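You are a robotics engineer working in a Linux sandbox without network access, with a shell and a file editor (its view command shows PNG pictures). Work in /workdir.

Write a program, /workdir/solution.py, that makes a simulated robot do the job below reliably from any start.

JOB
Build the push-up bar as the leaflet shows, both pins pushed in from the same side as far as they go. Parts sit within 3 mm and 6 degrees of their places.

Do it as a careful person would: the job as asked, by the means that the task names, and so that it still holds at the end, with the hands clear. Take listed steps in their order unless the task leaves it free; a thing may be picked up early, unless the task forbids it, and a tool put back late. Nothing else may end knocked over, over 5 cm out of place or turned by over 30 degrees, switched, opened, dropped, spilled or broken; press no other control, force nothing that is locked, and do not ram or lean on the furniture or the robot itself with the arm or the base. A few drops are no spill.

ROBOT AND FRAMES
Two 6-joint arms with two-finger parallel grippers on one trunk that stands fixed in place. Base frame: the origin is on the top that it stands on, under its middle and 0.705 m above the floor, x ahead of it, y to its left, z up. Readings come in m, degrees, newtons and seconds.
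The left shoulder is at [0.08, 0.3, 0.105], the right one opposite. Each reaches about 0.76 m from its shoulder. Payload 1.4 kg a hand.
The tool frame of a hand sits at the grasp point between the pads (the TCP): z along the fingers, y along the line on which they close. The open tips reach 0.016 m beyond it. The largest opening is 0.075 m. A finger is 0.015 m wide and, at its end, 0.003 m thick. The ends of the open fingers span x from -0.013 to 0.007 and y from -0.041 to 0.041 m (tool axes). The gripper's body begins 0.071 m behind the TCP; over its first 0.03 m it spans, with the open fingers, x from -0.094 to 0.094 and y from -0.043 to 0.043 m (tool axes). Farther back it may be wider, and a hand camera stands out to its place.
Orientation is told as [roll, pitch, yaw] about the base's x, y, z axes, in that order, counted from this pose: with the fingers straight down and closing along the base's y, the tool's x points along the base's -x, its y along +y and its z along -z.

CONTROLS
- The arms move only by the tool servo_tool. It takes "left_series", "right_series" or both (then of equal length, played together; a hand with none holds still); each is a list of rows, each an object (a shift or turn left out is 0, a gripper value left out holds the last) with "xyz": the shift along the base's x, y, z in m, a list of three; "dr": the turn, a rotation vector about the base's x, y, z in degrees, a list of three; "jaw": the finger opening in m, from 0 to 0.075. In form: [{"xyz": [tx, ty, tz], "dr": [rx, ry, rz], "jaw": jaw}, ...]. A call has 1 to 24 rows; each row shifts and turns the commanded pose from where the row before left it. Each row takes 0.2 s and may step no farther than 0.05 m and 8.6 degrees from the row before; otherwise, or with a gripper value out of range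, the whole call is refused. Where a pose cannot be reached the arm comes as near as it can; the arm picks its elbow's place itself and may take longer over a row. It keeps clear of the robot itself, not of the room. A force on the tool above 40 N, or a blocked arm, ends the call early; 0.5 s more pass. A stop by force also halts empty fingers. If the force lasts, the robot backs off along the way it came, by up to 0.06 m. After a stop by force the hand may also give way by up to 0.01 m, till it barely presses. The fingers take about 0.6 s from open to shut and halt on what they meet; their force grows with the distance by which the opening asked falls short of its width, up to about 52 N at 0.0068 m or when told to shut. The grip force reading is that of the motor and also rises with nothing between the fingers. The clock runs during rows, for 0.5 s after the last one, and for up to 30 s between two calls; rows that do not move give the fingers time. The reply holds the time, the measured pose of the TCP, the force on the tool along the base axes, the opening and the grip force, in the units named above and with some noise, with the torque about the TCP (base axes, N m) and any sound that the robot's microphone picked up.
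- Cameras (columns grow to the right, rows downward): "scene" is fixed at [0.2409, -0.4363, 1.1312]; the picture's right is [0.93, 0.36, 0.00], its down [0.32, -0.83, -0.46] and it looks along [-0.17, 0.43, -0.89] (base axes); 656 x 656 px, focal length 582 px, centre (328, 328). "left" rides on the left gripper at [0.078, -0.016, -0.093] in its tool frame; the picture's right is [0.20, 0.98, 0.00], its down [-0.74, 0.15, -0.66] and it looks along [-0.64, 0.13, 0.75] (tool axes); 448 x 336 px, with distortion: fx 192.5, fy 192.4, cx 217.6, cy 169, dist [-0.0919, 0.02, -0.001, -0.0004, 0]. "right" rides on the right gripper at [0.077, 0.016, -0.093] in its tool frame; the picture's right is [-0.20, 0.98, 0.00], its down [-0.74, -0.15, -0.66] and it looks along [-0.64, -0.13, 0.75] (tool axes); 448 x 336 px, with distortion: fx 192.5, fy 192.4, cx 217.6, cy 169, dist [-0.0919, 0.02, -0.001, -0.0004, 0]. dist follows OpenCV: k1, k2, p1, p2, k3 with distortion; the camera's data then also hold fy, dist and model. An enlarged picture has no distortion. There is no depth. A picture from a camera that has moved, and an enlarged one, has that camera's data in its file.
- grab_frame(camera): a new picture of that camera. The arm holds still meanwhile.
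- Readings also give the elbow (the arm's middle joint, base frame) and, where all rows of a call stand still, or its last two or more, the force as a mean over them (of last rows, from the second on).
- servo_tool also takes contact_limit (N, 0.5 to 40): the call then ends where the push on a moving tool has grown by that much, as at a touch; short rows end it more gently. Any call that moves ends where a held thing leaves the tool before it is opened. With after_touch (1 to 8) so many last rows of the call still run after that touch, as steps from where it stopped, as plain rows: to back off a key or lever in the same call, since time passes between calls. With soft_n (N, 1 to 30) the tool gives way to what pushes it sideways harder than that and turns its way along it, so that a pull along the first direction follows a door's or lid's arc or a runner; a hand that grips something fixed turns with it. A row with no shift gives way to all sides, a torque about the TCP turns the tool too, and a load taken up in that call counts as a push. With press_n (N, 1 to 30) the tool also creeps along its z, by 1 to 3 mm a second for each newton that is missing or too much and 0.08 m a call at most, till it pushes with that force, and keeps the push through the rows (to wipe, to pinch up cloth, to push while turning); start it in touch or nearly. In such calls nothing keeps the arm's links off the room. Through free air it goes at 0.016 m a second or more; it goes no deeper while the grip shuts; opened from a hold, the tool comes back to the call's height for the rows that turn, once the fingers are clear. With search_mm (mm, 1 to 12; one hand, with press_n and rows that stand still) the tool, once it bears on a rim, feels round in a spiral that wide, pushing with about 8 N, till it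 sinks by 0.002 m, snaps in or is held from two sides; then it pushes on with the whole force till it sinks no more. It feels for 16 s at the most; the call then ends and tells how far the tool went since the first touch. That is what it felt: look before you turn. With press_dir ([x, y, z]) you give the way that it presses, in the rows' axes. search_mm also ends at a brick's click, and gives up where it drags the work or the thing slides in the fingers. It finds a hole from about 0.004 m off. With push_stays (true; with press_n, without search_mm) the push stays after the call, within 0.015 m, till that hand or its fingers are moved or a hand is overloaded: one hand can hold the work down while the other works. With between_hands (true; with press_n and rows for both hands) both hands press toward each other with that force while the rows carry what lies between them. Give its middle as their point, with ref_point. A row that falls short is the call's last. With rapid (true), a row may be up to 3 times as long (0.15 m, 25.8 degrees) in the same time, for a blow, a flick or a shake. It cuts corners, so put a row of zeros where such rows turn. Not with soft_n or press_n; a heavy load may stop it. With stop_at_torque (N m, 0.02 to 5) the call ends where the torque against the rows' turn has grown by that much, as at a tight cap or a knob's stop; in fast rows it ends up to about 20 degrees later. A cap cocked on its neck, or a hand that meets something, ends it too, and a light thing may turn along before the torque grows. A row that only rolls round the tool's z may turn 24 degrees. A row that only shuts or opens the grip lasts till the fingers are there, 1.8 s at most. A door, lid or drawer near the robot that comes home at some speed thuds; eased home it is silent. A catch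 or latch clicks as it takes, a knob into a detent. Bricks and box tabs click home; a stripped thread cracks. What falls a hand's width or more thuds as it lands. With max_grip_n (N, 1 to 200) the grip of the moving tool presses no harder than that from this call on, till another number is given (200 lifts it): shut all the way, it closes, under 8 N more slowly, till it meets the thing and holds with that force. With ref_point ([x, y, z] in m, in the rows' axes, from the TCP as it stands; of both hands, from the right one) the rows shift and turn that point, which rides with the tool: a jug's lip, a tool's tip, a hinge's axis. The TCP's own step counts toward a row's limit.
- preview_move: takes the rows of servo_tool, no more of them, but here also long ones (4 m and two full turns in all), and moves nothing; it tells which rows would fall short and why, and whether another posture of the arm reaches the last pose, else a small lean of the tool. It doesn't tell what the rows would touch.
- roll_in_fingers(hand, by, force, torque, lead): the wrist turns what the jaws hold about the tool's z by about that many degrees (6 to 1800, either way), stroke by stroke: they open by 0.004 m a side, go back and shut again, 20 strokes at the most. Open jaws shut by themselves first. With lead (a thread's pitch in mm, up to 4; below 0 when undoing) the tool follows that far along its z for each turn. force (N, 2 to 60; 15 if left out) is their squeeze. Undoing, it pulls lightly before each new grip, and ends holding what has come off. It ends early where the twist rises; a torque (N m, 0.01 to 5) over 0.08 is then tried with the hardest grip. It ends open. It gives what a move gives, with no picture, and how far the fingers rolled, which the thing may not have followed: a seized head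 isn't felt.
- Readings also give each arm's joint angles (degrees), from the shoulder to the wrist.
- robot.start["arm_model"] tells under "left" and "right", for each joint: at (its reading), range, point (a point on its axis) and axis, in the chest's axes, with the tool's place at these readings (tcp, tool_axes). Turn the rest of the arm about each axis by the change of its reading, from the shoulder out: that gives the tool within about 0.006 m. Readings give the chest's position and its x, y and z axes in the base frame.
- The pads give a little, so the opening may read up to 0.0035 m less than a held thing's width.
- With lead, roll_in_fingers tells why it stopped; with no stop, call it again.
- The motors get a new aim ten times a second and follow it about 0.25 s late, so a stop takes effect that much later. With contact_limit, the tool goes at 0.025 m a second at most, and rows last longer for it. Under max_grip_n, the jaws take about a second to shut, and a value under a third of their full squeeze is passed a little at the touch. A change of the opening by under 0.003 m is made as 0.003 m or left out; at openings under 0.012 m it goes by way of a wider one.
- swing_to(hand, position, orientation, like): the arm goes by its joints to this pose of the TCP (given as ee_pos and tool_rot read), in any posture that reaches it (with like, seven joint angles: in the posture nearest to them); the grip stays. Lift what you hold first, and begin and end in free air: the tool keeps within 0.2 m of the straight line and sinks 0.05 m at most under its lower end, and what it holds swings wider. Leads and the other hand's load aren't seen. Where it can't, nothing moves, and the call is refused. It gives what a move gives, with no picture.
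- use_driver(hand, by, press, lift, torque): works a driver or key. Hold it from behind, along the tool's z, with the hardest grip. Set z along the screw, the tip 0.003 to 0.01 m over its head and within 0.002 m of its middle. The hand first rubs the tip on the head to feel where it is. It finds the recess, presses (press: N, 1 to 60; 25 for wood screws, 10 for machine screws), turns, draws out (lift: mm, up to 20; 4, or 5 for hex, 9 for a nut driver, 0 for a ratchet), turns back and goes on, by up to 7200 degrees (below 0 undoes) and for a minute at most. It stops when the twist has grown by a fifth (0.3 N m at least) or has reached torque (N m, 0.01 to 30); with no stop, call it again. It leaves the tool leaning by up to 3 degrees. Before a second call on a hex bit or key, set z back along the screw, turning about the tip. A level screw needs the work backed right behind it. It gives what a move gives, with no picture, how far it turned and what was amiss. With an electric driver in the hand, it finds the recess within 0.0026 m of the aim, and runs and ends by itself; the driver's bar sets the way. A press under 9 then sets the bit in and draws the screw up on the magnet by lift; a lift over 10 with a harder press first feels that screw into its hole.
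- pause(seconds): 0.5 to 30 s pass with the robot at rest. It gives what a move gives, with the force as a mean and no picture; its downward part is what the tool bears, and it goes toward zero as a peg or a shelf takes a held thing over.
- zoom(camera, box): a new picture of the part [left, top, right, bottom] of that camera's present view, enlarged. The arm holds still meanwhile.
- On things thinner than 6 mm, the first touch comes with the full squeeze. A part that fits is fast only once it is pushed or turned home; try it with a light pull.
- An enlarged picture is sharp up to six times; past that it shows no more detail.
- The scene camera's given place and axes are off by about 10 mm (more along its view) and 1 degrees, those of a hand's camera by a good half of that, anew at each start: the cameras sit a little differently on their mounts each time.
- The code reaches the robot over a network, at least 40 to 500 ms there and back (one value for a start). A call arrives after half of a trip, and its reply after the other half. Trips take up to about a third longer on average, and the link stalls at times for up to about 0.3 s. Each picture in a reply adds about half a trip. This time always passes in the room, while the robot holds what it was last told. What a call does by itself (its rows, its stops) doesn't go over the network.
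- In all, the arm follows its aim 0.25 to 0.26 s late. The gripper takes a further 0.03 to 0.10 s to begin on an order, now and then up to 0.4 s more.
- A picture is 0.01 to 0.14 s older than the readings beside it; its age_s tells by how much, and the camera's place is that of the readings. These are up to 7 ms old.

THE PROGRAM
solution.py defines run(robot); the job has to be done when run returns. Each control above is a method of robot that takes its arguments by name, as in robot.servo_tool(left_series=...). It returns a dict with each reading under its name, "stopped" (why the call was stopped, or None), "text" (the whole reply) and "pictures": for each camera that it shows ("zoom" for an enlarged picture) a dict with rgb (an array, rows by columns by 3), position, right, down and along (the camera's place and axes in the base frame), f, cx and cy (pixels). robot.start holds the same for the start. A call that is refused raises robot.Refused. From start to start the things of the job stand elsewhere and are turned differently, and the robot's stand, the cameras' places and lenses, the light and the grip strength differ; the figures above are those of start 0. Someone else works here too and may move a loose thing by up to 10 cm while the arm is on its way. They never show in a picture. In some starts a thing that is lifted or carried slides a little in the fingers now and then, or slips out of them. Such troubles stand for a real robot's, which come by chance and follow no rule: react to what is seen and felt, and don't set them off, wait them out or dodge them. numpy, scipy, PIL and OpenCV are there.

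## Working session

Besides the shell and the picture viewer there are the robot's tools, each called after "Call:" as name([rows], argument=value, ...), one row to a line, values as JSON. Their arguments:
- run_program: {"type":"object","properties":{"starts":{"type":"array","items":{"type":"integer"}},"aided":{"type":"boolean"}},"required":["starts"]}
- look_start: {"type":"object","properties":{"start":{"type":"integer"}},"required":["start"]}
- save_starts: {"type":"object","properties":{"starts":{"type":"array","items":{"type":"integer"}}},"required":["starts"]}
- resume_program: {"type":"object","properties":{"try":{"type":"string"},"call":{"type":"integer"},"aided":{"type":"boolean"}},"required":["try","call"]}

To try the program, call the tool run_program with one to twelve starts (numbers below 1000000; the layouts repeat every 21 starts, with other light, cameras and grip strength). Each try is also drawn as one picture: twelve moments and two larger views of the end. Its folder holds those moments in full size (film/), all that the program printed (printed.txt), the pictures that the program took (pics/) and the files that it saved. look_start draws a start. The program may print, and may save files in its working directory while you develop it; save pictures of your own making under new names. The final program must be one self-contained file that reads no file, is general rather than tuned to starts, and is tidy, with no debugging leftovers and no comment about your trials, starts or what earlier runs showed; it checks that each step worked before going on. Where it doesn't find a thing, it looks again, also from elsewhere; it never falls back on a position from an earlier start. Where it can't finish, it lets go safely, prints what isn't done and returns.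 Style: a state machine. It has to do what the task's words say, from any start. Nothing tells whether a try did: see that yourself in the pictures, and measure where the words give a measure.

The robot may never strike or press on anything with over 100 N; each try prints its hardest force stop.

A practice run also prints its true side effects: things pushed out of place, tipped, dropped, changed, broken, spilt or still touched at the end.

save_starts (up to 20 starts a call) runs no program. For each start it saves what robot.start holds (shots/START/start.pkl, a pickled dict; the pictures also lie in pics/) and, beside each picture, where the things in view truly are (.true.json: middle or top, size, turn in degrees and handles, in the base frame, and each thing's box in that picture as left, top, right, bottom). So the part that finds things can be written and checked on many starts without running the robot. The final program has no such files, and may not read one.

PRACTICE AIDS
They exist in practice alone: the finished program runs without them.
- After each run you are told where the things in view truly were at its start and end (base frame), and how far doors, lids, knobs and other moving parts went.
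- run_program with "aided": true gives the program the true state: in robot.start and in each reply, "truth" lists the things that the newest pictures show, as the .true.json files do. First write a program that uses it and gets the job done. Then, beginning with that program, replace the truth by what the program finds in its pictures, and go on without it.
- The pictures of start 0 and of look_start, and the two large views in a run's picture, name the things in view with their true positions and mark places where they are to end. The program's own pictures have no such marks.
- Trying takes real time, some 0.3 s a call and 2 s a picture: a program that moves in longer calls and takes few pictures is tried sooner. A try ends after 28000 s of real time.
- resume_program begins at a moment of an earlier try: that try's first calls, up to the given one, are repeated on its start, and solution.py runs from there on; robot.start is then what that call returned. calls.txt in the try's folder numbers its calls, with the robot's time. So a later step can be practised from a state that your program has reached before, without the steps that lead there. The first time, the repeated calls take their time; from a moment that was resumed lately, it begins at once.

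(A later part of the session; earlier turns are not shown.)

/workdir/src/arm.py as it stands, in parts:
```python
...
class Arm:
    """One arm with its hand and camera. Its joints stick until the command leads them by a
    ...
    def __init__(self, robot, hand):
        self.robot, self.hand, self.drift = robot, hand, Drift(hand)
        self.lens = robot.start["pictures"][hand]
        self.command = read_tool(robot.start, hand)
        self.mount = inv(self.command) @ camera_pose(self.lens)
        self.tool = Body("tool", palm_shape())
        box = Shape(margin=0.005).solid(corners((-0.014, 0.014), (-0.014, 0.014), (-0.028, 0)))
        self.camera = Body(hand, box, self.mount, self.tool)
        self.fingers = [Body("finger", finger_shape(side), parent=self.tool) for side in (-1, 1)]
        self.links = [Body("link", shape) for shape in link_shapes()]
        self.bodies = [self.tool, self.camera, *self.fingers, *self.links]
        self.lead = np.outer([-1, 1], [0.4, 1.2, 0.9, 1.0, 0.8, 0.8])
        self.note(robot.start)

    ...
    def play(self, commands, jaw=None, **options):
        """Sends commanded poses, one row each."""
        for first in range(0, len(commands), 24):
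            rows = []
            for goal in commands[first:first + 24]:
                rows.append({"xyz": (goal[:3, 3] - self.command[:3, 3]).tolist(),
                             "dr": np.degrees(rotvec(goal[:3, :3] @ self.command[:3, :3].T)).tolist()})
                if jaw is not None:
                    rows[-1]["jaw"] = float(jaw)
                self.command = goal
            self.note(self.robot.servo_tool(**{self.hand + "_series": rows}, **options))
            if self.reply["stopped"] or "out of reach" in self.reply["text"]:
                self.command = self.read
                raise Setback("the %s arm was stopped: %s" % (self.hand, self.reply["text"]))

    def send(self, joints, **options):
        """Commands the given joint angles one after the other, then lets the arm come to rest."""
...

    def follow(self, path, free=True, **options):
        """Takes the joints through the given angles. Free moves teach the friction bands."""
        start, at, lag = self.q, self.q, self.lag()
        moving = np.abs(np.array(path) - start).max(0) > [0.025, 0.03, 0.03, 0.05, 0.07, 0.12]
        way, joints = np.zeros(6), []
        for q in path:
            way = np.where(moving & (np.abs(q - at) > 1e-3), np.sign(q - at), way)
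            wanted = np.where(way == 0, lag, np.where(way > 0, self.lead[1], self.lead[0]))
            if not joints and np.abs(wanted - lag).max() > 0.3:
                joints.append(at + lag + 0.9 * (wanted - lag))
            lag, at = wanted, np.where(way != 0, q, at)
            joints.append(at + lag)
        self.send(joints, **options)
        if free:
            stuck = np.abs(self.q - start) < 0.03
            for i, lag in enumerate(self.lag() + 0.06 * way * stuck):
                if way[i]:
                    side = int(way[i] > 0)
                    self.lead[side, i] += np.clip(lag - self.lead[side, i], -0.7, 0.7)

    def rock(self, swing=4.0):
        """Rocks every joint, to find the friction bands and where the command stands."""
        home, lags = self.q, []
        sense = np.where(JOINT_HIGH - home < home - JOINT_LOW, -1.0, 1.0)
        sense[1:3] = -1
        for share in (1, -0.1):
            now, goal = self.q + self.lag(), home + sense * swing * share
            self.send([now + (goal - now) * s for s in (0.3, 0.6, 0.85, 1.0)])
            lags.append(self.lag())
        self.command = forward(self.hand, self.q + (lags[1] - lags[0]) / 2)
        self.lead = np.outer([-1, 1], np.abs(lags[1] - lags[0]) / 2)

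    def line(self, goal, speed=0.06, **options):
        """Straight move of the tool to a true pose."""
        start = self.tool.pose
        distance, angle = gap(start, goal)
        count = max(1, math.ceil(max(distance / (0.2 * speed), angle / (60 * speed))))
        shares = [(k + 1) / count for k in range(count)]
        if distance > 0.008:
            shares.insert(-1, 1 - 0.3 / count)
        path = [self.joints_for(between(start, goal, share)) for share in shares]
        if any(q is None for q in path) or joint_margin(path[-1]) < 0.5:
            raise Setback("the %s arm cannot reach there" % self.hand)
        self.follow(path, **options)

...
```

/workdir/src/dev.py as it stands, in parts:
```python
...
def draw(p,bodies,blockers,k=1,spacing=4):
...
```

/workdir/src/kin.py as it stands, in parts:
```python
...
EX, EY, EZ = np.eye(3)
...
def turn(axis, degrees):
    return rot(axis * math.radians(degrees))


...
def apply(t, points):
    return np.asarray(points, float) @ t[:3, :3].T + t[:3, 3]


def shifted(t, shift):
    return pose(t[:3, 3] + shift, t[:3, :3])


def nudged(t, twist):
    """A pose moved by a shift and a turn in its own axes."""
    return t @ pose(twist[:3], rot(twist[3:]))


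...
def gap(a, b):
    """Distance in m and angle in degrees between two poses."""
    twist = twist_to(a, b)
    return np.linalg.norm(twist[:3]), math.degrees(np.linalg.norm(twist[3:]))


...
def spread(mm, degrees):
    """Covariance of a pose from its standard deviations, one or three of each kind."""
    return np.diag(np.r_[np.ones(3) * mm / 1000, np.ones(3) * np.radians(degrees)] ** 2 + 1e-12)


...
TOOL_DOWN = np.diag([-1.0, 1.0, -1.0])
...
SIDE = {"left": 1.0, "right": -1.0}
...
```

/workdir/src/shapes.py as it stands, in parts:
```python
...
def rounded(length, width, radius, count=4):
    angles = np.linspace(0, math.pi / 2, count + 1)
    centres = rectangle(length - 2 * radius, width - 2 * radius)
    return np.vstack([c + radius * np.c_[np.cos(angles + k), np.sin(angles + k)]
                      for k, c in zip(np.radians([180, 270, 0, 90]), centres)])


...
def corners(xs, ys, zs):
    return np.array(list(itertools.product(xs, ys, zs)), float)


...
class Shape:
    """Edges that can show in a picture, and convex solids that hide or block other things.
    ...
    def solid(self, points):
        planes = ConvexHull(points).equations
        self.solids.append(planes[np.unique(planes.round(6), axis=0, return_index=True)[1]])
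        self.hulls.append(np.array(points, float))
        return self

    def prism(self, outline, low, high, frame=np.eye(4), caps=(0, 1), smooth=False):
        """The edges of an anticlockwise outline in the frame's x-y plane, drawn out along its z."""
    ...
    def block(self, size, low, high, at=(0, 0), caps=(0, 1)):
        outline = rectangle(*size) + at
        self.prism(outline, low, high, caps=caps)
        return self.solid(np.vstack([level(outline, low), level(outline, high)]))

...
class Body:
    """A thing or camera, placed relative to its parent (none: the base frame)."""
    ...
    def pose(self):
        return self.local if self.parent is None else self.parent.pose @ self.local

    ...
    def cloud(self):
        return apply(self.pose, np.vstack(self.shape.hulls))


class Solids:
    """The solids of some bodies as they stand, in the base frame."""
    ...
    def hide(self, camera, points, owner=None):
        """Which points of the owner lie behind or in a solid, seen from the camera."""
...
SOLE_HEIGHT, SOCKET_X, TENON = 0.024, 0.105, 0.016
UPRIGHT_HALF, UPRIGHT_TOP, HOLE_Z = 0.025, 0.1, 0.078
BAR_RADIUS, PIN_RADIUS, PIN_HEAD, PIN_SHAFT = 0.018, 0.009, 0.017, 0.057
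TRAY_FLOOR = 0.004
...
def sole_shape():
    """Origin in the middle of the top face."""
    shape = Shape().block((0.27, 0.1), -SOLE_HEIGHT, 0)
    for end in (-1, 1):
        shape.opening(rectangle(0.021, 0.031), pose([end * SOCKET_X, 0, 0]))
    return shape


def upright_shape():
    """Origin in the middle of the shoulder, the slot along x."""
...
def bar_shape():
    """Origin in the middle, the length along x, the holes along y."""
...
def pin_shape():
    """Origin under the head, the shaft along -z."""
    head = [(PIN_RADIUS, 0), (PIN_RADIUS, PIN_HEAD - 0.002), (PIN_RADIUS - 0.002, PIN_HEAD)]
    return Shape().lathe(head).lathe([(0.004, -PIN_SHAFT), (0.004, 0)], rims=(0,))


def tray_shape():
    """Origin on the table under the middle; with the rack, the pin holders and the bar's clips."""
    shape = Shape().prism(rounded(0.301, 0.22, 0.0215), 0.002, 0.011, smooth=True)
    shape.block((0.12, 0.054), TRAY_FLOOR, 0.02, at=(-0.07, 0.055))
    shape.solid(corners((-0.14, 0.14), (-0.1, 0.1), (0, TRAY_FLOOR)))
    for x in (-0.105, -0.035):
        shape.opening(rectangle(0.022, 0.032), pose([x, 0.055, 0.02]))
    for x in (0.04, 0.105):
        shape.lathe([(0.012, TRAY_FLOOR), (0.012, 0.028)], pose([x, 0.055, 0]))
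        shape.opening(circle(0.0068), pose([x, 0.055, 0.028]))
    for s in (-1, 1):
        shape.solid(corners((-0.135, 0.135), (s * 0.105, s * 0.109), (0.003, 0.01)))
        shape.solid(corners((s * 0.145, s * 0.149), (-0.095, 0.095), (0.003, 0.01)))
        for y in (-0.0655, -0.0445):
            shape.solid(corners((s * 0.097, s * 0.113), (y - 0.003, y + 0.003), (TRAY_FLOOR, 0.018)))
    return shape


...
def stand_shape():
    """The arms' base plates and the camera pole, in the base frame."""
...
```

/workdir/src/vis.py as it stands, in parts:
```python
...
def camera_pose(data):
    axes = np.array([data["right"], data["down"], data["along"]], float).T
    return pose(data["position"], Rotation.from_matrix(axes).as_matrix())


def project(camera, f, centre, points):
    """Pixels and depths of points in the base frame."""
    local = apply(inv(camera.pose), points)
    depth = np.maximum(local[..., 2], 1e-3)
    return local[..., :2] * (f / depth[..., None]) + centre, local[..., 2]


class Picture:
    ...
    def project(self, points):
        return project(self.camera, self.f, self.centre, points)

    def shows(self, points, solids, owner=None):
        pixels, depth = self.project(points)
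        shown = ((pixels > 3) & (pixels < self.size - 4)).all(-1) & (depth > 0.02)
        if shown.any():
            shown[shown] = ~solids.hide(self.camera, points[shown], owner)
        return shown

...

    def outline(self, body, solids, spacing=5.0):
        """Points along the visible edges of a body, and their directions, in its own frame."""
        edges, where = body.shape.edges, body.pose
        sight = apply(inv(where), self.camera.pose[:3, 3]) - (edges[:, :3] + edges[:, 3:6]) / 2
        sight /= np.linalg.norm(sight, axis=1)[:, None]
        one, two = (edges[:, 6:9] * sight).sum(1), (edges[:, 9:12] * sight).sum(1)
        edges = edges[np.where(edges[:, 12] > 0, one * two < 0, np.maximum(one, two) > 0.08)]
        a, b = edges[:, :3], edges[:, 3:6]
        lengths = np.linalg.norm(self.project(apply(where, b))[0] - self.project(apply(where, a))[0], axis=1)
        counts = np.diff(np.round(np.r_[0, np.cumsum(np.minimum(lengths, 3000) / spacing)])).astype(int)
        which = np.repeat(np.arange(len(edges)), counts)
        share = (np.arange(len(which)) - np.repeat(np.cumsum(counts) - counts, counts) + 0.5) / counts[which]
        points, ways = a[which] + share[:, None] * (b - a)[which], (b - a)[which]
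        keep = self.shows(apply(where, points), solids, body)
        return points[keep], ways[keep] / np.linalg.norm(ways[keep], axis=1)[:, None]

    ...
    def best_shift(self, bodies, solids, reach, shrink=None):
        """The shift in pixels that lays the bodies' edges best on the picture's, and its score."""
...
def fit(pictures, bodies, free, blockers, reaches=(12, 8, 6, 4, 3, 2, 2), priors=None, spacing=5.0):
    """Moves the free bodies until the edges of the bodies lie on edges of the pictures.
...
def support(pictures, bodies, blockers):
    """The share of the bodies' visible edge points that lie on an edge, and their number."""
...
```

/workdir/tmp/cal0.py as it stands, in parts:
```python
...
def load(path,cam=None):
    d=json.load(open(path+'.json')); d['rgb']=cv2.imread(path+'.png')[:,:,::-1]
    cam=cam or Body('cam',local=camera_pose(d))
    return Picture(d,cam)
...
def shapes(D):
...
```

```bash
cd /workdir; python - <<'EOF'
s=open('src/arm.py').read()
a=s.index("    def follow(self"); b=s.index("    def line(self")
s=s[:a]+'''    def follow(self, path, free=True, **options):
        """Takes the joints through the given angles. Free moves teach the friction bands."""
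        start, at, lag = self.q, self.q, self.lag()
        moving = np.abs(np.array(path) - start).max(0) > [0.08, 0.1, 0.1, 0.15, 0.15, 0.25]
        way, run, joints = np.zeros(6), np.zeros(6), []
        for q in path:
            new = np.where(moving & (np.abs(q - at) > 1e-3), np.sign(q - at), way)
            way, run = new, np.where(new == way, run, 0) + np.abs(q - at)
            held = np.clip(lag, *(self.lead.mean(0) + 0.6 * (self.lead - self.lead.mean(0))))
            wanted = np.where(way == 0, held, np.where(way > 0, self.lead[1], self.lead[0]))
            if not joints and np.abs(wanted - lag).max() > 0.6:
                joints.append(at + lag + 0.85 * (wanted - lag))
            lag, at = wanted, np.where(way != 0, q, at)
            joints.append(at + lag)
        self.send(joints, **options)
        for i, lag in enumerate(self.lag()):
            if free and way[i]:
                side, gain = int(way[i] > 0), 0.7 if run[i] > 1.2 else 0.3
                self.lead[side, i] += gain * np.clip(lag - self.lead[side, i], -1, 1)

    def swing(self, path, **options):
        """Follows a path of joint angles at travelling speed, easing in and out."""
        path = np.array([self.q, *path])
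        steps = np.diff(path, axis=0)
        marks = np.r_[0, np.cumsum(np.abs(steps / [4.5, 4.5, 5, 7, 7, 12]).max(1) + 1e-6)]
        count = max(2, math.ceil(marks[-1]))
        shares = np.r_[0.3, np.arange(1, count), count - 0.45, count - 0.15, count] / count
        self.follow(np.array([np.interp(shares * marks[-1], marks, q) for q in path.T]).T, **options)

'''+s[b:]
s=s.replace("self.lead = np.outer([-1, 1], [0.4, 1.2, 0.9, 1.0, 0.8, 0.8])","self.lead = np.array([[-0.45, -1.6, -1.2, -1.0, -0.95, -0.8], [0.45, 1.3, 0.6, 1.0, 0.95, 0.8]])")
s=s.replace("""                self.command = self.read
""","""                self.command = self.read.copy()
""")
open('src/arm.py','w').write(s)
EOF
cat > src/kinds.py <<'EOF'

# ------------------------------------------------------------------- kinds

@dataclass
class Grasp:
    pose: np.ndarray        # of the tool, in the part's frame
    width: float
    cost: float


@dataclass
class Kind:
    """What is known about a sort of thing before it is seen."""
    name: str
    shape: Shape
    tint: tuple             # log red/green, log blue/green and log brightness, then their tolerances
    restings: list          # poses in which it can lie on a top, but for a turn about z
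    twins: list = field(default_factory=lambda: [np.eye(4)])    # poses in which it looks the same
    grasps: list = field(default_factory=list)


def spin(axis, degrees):
    return pose(rotation=turn(axis, degrees))


def leaning_grasp(point, degrees, reach=0.0, frame=np.eye(4)):
    """A tool that closes along the frame's y on a point which lies reach beyond its TCP,
    with the frame's -z that many degrees from the fingers toward the camera."""
    return frame @ pose(point, turn(EY, -degrees) @ TOOL_DOWN) @ pose([0, 0, -reach])


def upright_kind():
    grasps = []
    for lean in range(-135, 136, 9):
        cost = min(0.5, abs(lean - 27) / 90)
        height = 0.07 if abs(lean) < 90 else 0.03
        grasps.append(Grasp(leaning_grasp((0, 0, height), lean), 0.05, cost))
        grasps.append(Grasp(leaning_grasp((0, 0, 0.05), lean, 0.006), 0.05, cost + 0.1))
        if lean % 2 and abs(lean) > 25:
            grasps.append(Grasp(leaning_grasp((0, 0, 0.05), lean, 0, spin(EZ, 90)), 0.03, cost + 0.2))
    restings = [pose([0, 0, 0.015], turn(EY, 90)), pose([0, 0, UPRIGHT_HALF], turn(EX, 90)),
                pose([0, 0, TENON]), pose([0, 0, UPRIGHT_TOP], turn(EX, 180))]
    return Kind("upright", upright_shape(), (0.19, -0.38, 0.35, 0.1, 0.15, 0.4), restings,
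                [spin(EZ, 0), spin(EZ, 180)], grasps)


def bar_kind():
    grasps = [Grasp(leaning_grasp((-0.02, 0, 0), lean, 0.003, spin(EX, roll)), 2 * BAR_RADIUS,
                    abs(lean) / 120 + abs(roll) / 400)
              for roll in range(-90, 90, 10) for lean in (-24, -12, 0, 12, 24)]
    restings = [pose([0, 0, BAR_RADIUS], turn(EX, roll)) for roll in (0, 45, 90, 135)]
    return Kind("grip bar", bar_shape(), (0.33, -0.26, -0.25, 0.1, 0.1, 0.35), restings,
                [spin(EZ, a) @ spin(EX, b) for a in (0, 180) for b in (0, 180)], grasps)


def pin_kind():
    leans = [-120, -110, -100, -90, -75, -60, -52, -45, 0, 45, 52, 60, 75, 90, 97, 104, 111, 118, 125]
    grasps = [Grasp(leaning_grasp((0, 0, 0.009), lean, 0.009), 2 * PIN_RADIUS, abs(lean) / 300)
              for lean in leans]
    restings = [pose([0, 0, PIN_RADIUS], turn(EY, 85)), pose([0, 0, PIN_HEAD], turn(EY, 180))]
    return Kind("pin", pin_shape(), (0.95, -0.1, -0.5, 0.3, 0.25, 0.6), restings,
                [spin(EZ, a) for a in range(0, 360, 10)], grasps)


def sole_kind():
    return Kind("sole", sole_shape(), (0.0, 0.02, -0.5, 0.14, 0.14, 0.45), [pose([0, 0, SOLE_HEIGHT])])


def tray_kind():
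    return Kind("tray", tray_shape(), (-0.3, 0.25, -0.2, 0.2, 0.17, 0.5), [np.eye(4)])


class Thing(Body):
    def __init__(self, kind, local=None, parent=None):
        super().__init__(kind.name, kind.shape, local, parent)
        self.kind = kind

EOF
python - <<'EOF'
s=open('/workdir/src/shapes.py').read()
s=s.replace('''    shape = Shape().prism(rounded(0.301, 0.22, 0.0215), 0.002, 0.011, smooth=True)
    shape.block((0.12, 0.054), TRAY_FLOOR, 0.02, at=(-0.07, 0.055))
    shape.solid(corners((-0.14, 0.14), (-0.1, 0.1), (0, TRAY_FLOOR)))
''','''    shape = Shape().prism(rounded(0.301, 0.22, 0.0215), 0.002, 0.011, smooth=True)
    shape.solid(corners((-0.14, 0.14), (-0.1, 0.1), (0, TRAY_FLOOR)))
    shape.block((0.12, 0.054), TRAY_FLOOR, 0.02, at=(-0.07, 0.055))
''')
open('/workdir/src/shapes.py','w').write(s)
EOF
cat > src/find.py <<'EOF'

# ------------------------------------------------------------------ finding

def likeness(colours, kind):
    """How well colours suit a kind of thing, from 0 to 1."""
    red, green, blue = np.moveaxis(np.log(colours.astype(np.float32) + 4), -1, 0)
    tint = np.stack([red - green, blue - green, green - math.log(128)], -1)
    return np.exp(-0.5 * (((tint - kind.tint[:3]) / kind.tint[3:]) ** 2).sum(-1))


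def inner_points(thing):
    """Points within the first solid of a thing, where its colour shows."""
    hull = thing.shape.hulls[0]
    return np.random.default_rng(0).dirichlet(np.full(len(hull), 2.5 / len(hull)), 24) @ hull


def colour_match(picture, thing, blockers):
    points = apply(thing.pose, inner_points(thing))
    points = points[picture.shows(points, Solids([body for body in blockers if body is not thing]))]
    if not len(points):
        return 0.0
    u, v = np.round(picture.project(points)[0]).astype(int).T
    return float(likeness(picture.rgb[v, u], thing.kind).mean())


def search_field(picture, kind, shrink, covers):
    """Edge directions and colour likeness, blank where other bodies cover the view."""
    edges = picture.field(shrink)
    colours = cv2.resize(picture.rgb, edges.shape[1::-1], interpolation=cv2.INTER_AREA)
    open_view = np.ones(edges.shape[:2], np.uint8)
    for body in covers:
        for hull in body.shape.hulls if body is not picture.camera else []:
            pixels, depth = picture.project(apply(body.pose, hull))
            if depth.min() > 0.01:
                cv2.fillConvexPoly(open_view, cv2.convexHull((pixels / shrink).astype(np.int32)), 0)
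    field = np.dstack([edges, likeness(colours, kind)]) * open_view[..., None]
    return np.pad(field, ((1, 1), (1, 1), (0, 0))).astype(np.float32)


def propose(picture, thing, centre, radius, heights, covers, count=6):
    """The likeliest resting poses of a thing within a radius of a point, best first."""
    probe = Body(thing.name, thing.shape)
    size = np.linalg.norm(probe.cloud()[:, :2], axis=1).max().clip(0.05)
    pixel = np.linalg.norm(picture.camera.pose[:3, 3] - [*centre[:2], 0]) / picture.f
    shrink = max(1, round(max(radius / 90, size / 40) / pixel))
    field, step = search_field(picture, thing.kind, shrink, covers), 1.3 * shrink * pixel
    marks = np.arange(-radius, radius, step)
    spots = corners(marks, marks, heights)
    spots = spots[np.hypot(*spots[:, :2].T) < radius] + [*centre[:2], 0]

    def votes(points):
        pixels = picture.project(spots[:, None] + points)[0]
        cells = np.clip((pixels + 0.5) / shrink + 1, 0, np.array(field.shape[1::-1]) - 1).astype(int)
        return field[cells[..., 1], cells[..., 0]]

    spots = spots[votes(corners(*[(-size / 4, 0, size / 4)] * 2, [0.01]))[..., 2].max(1) > 0.15]
    found = []
    yaws = np.arange(0, 360, math.degrees(1.3 * step / size))
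    for resting, yaw in itertools.product(thing.kind.restings, yaws) if len(spots) else []:
        lying = spin(EZ, yaw) @ resting
        probe.local = shifted(lying, spots.mean(0))
        points, ways = picture.outline(probe, Solids([probe]), size / pixel / 8, whole=True)
        normals = picture.normals(probe, points, ways)[1]
        doubled = np.c_[normals[:, 0] ** 2 - normals[:, 1] ** 2, 2 * normals[:, 0] * normals[:, 1]]
        score = np.einsum("spc,pc->s", votes(apply(lying, points))[..., :2], doubled) / len(points)
        best = np.argsort(-score)[:len(spots) // 30 + 5]
        kept, spots = spots, spots[best]
        score = score[best] + 0.4 * votes(apply(lying, inner_points(thing)))[..., 2].mean(1)
        found.append((score.max(), shifted(lying, spots[score.argmax()])))
        spots = kept
    chosen = []
    for _, where in sorted(found, key=lambda item: -item[0]):
        if all(distance > 0.01 or angle > 12 for distance, angle in (gap(where, c) for c in chosen)):
            chosen.append(where)
        if len(chosen) == count:
            break
    return chosen

EOF
python - <<'EOF'
s=open('/workdir/src/vis.py').read()
s=s.replace('''    def outline(self, body, solids, spacing=5.0):
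        """Points along the visible edges of a body, and their directions, in its own frame."""''','''    def outline(self, body, solids, spacing=5.0, whole=False):
        """Points along the visible edges of a body, and their directions, in its own frame.
        With whole, also those beyond the picture's border."""''')
s=s.replace('''        keep = self.shows(apply(where, points), solids, body)
''','''        placed = apply(where, points)
        keep = ~solids.hide(self.camera, placed, body) if whole else self.shows(placed, solids, body)
''')
open('/workdir/src/vis.py','w').write(s)
EOF
cat > tmp/lib.py <<'EOF'
import os,json,pickle,glob,sys,time
os.chdir('/workdir')
exec(''.join(open('src/%s.py'%n).read() for n in 'head kin shapes kinds vis find arm world plan job dev'.split() if os.path.exists('src/%s.py'%n)))
def montage(ims,n,path,w=None):
    if w: ims=[cv2.resize(i,(w,int(i.shape[0]*w/i.shape[1])),interpolation=cv2.INTER_AREA) for i in ims]
    H=max(i.shape[0] for i in ims); W=max(i.shape[1] for i in ims)
    ims=[np.pad(i,((0,H-i.shape[0]),(0,W-i.shape[1]),(0,0))) for i in ims]
    while len(ims)%n: ims.append(ims[0]*0)
    cv2.imwrite(path,np.vstack([np.hstack(ims[k:k+n]) for k in range(0,len(ims),n)]))
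EOF
cat > tmp/f1.py <<'EOF'
exec(open('/workdir/tmp/lib.py').read())
KS,KT=sole_kind(),tray_kind(); stand=Body('stand',stand_shape()); ims=[]
for i in range(20):
    class R: start=pickle.load(open(f'shots/{i}/start.pkl','rb'))
    tr={o['name']:o for o in json.load(open(f'shots/{i}/pics/000_scene.true.json'))['things']}
    arms=[Arm(R,h) for h in SIDE]; rb=[stand]+[b for a in arms for b in a.bodies]
    d=R.start['pictures']['scene']; eye=Body('scene',local=camera_pose(d)); p=Picture(d,eye)
    sh,sc=p.best_shift([stand],Solids(rb),0.045*p.f,1)
    prior=eye.local; eye.local=nudged(eye.local,[0,0,0,sh[1]/p.f,-sh[0]/p.f,0])
    fit([p],[stand],{eye:spread((7,7,12),.7)},rb,(4,3,2,2),{eye:prior},3)
    out='%2d stand %.2f %.2f/%d'%(i,sc,*support([p],[stand],rb)); T=[]
    for K,nm in((KS,'bar sole'),(KT,'bar tray')):
        t0=time.time(); th=Thing(K); res=[]
        for c in propose(p,th,np.array([.33,.07]),.42,[0],rb):
            th.local=c; fit([p],[th],{th:spread((8,8,0),(0,0,4))},rb+[th],(4,3,2,2),spacing=3)
            res.append((support([p],[th],rb+[th])[0],colour_match(p,th,rb),th.local))
        res.sort(key=lambda r:-r[0]-.3*r[1]); th.local=res[0][2]; T.append(th)
        yaw=math.degrees(math.atan2(th.local[1,0],th.local[0,0]))
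        out+=' | %s %s yaw %.1f sup %s col %.2f %.1fs'%(K.name,(th.local[:2,3]-tr[nm]['centre'][:2])*1000,(yaw-tr[nm]['yaw']+90)%(180 if K is KS else 360)-90,np.array([r[0] for r in res[:3]]),res[0][1],time.time()-t0)
    print(out); ims.append(draw(p,[stand]+T,rb+T))
montage(ims[:12],4,'tmp/a.png',490)
EOF
python tmp/f1.py
```

```text
 0 stand 0.49 0.87/39 | sole [0.99 1.49] yaw -0.3 sup [0.95 0.95 0.47] col 0.88 3.6s | tray [1.88 2.74] yaw -0.4 sup [0.77 0.68 0.52] col 0.34 3.6s
 1 stand 0.57 0.87/46 | sole [ 2.76 -1.01] yaw -0.3 sup [0.87 0.86 0.4 ] col 0.74 3.2s | tray [4.67 2.88] yaw 0.2 sup [0.74 0.48 0.4 ] col 0.28 2.5s
 2 stand 0.73 1.00/41 | sole [ 0.66 -0.42] yaw -0.5 sup [0.99 0.99 0.36] col 0.77 2.2s | tray [-1.86 -3.77] yaw -0.3 sup [0.63 0.49 0.5 ] col 0.31 2.0s
 3 stand 0.65 0.99/38 | sole [-0.72 -0.35] yaw 0.3 sup [0.99 0.99 0.45] col 0.95 3.8s | tray [ 0.13 -0.9 ] yaw 0.4 sup [0.7  0.57 0.4 ] col 0.36 3.8s
 4 stand 0.59 0.96/40 | sole [ 0.81 -0.38] yaw -0.3 sup [0.97 0.97 0.54] col 0.95 5.3s | tray [-0.32  0.34] yaw 0.4 sup [0.76 0.55 0.52] col 0.31 4.2s
 5 stand 0.68 1.00/39 | sole [-0.68 -0.42] yaw 0.2 sup [0.99 0.99 0.38] col 0.92 1.9s | tray [-1.95 -0.8 ] yaw 0.1 sup [0.64 0.51 0.47] col 0.49 2.2s
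 6 stand 0.57 0.82/39 | sole [0.79 2.47] yaw -0.1 sup [0.92 0.92 0.4 ] col 0.89 4.4s | tray [4.1  5.33] yaw 180.5 sup [0.58 0.59 0.43] col 0.67 6.7s
 7 stand 0.58 0.94/60 | sole [-1.1   0.63] yaw -0.2 sup [0.89 0.89 0.4 ] col 0.79 3.2s | tray [0.25 2.53] yaw 4.7 sup [0.48 0.41 0.38] col 0.52 2.9s
 8 stand 0.62 0.99/38 | sole [ 0.6  -0.81] yaw 0.4 sup [0.97 0.97 0.4 ] col 0.96 2.3s | tray [-0.35  0.11] yaw 0.0 sup [0.75 0.53 0.41] col 0.46 2.1s
 9 stand 0.49 0.96/51 | sole [-0.9  -1.23] yaw -0.3 sup [0.93 0.93 0.41] col 0.88 4.2s | tray [ 0.78 -2.1 ] yaw 3.3 sup [0.49 0.47 0.44] col 0.46 4.3s
10 stand 0.58 0.96/64 | sole [-1.19 -0.22] yaw 0.3 sup [0.86 0.51 0.4 ] col 0.75 3.4s | tray [-2.88  0.27] yaw -0.4 sup [0.7  0.38 0.35] col 0.47 3.9s
11 stand 0.57 1.00/43 | sole [1.12 1.68] yaw -0.1 sup [0.98 0.98 0.51] col 0.88 6.2s | tray [ 7.88 -0.52] yaw 3.8 sup [0.65 0.54 0.52] col 0.32 7.5s
12 stand 0.53 1.00/35 | sole [-0.15  0.39] yaw -0.1 sup [1.   1.   0.59] col 0.95 4.4s | tray [-1.96  1.74] yaw 1.3 sup [0.7  0.67 0.45] col 0.42 6.5s
13 stand 0.49 0.99/36 | sole [ 0.05 -0.19] yaw -0.2 sup [1.   0.76 0.64] col 0.87 5.2s | tray [ 2.23 -1.98] yaw 2.9 sup [0.54 0.46 0.44] col 0.49 7.3s
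14 stand 0.60 0.85/43 | sole [ 4.06 -0.82] yaw 0.3 sup [0.45 0.45 0.35] col 0.97 2.1s | tray [5.98 5.43] yaw -0.5 sup [0.73 0.46 0.41] col 0.50 2.4s
15 stand 0.66 0.98/40 | sole [-0.04 -0.95] yaw -0.1 sup [0.96 0.96 0.56] col 0.83 5.8s | tray [ 0.14 -1.9 ] yaw -0.7 sup [0.69 0.62 0.53] col 0.45 7.3s
16 stand 0.53 0.83/50 | sole [5.13 6.04] yaw -0.4 sup [0.74 0.73 0.37] col 0.95 3.0s | tray [ 8.63 11.36] yaw -0.7 sup [0.62 0.5  0.52] col 0.51 3.5s
17 stand 0.49 1.00/41 | sole [ 0.17 -0.15] yaw 0.2 sup [1.   1.   0.49] col 0.41 7.2s | tray [ 1.22 -1.2 ] yaw -0.1 sup [0.61 0.52 0.49] col 0.54 8.3s
18 stand 0.66 1.00/39 | sole [-0.39  0.31] yaw 0.3 sup [0.96 0.96 0.46] col 0.91 5.2s | tray [0.77 0.42] yaw 0.4 sup [0.71 0.55 0.47] col 0.55 6.6s
19 stand 0.40 0.91/39 | sole [-7.87  2.08] yaw 1.4 sup [0.98 0.98 0.6 ] col 0.80 3.5s | tray [-12.61   9.08] yaw 1.3 sup [0.82 0.53 0.52] col 0.23 3.3s
```

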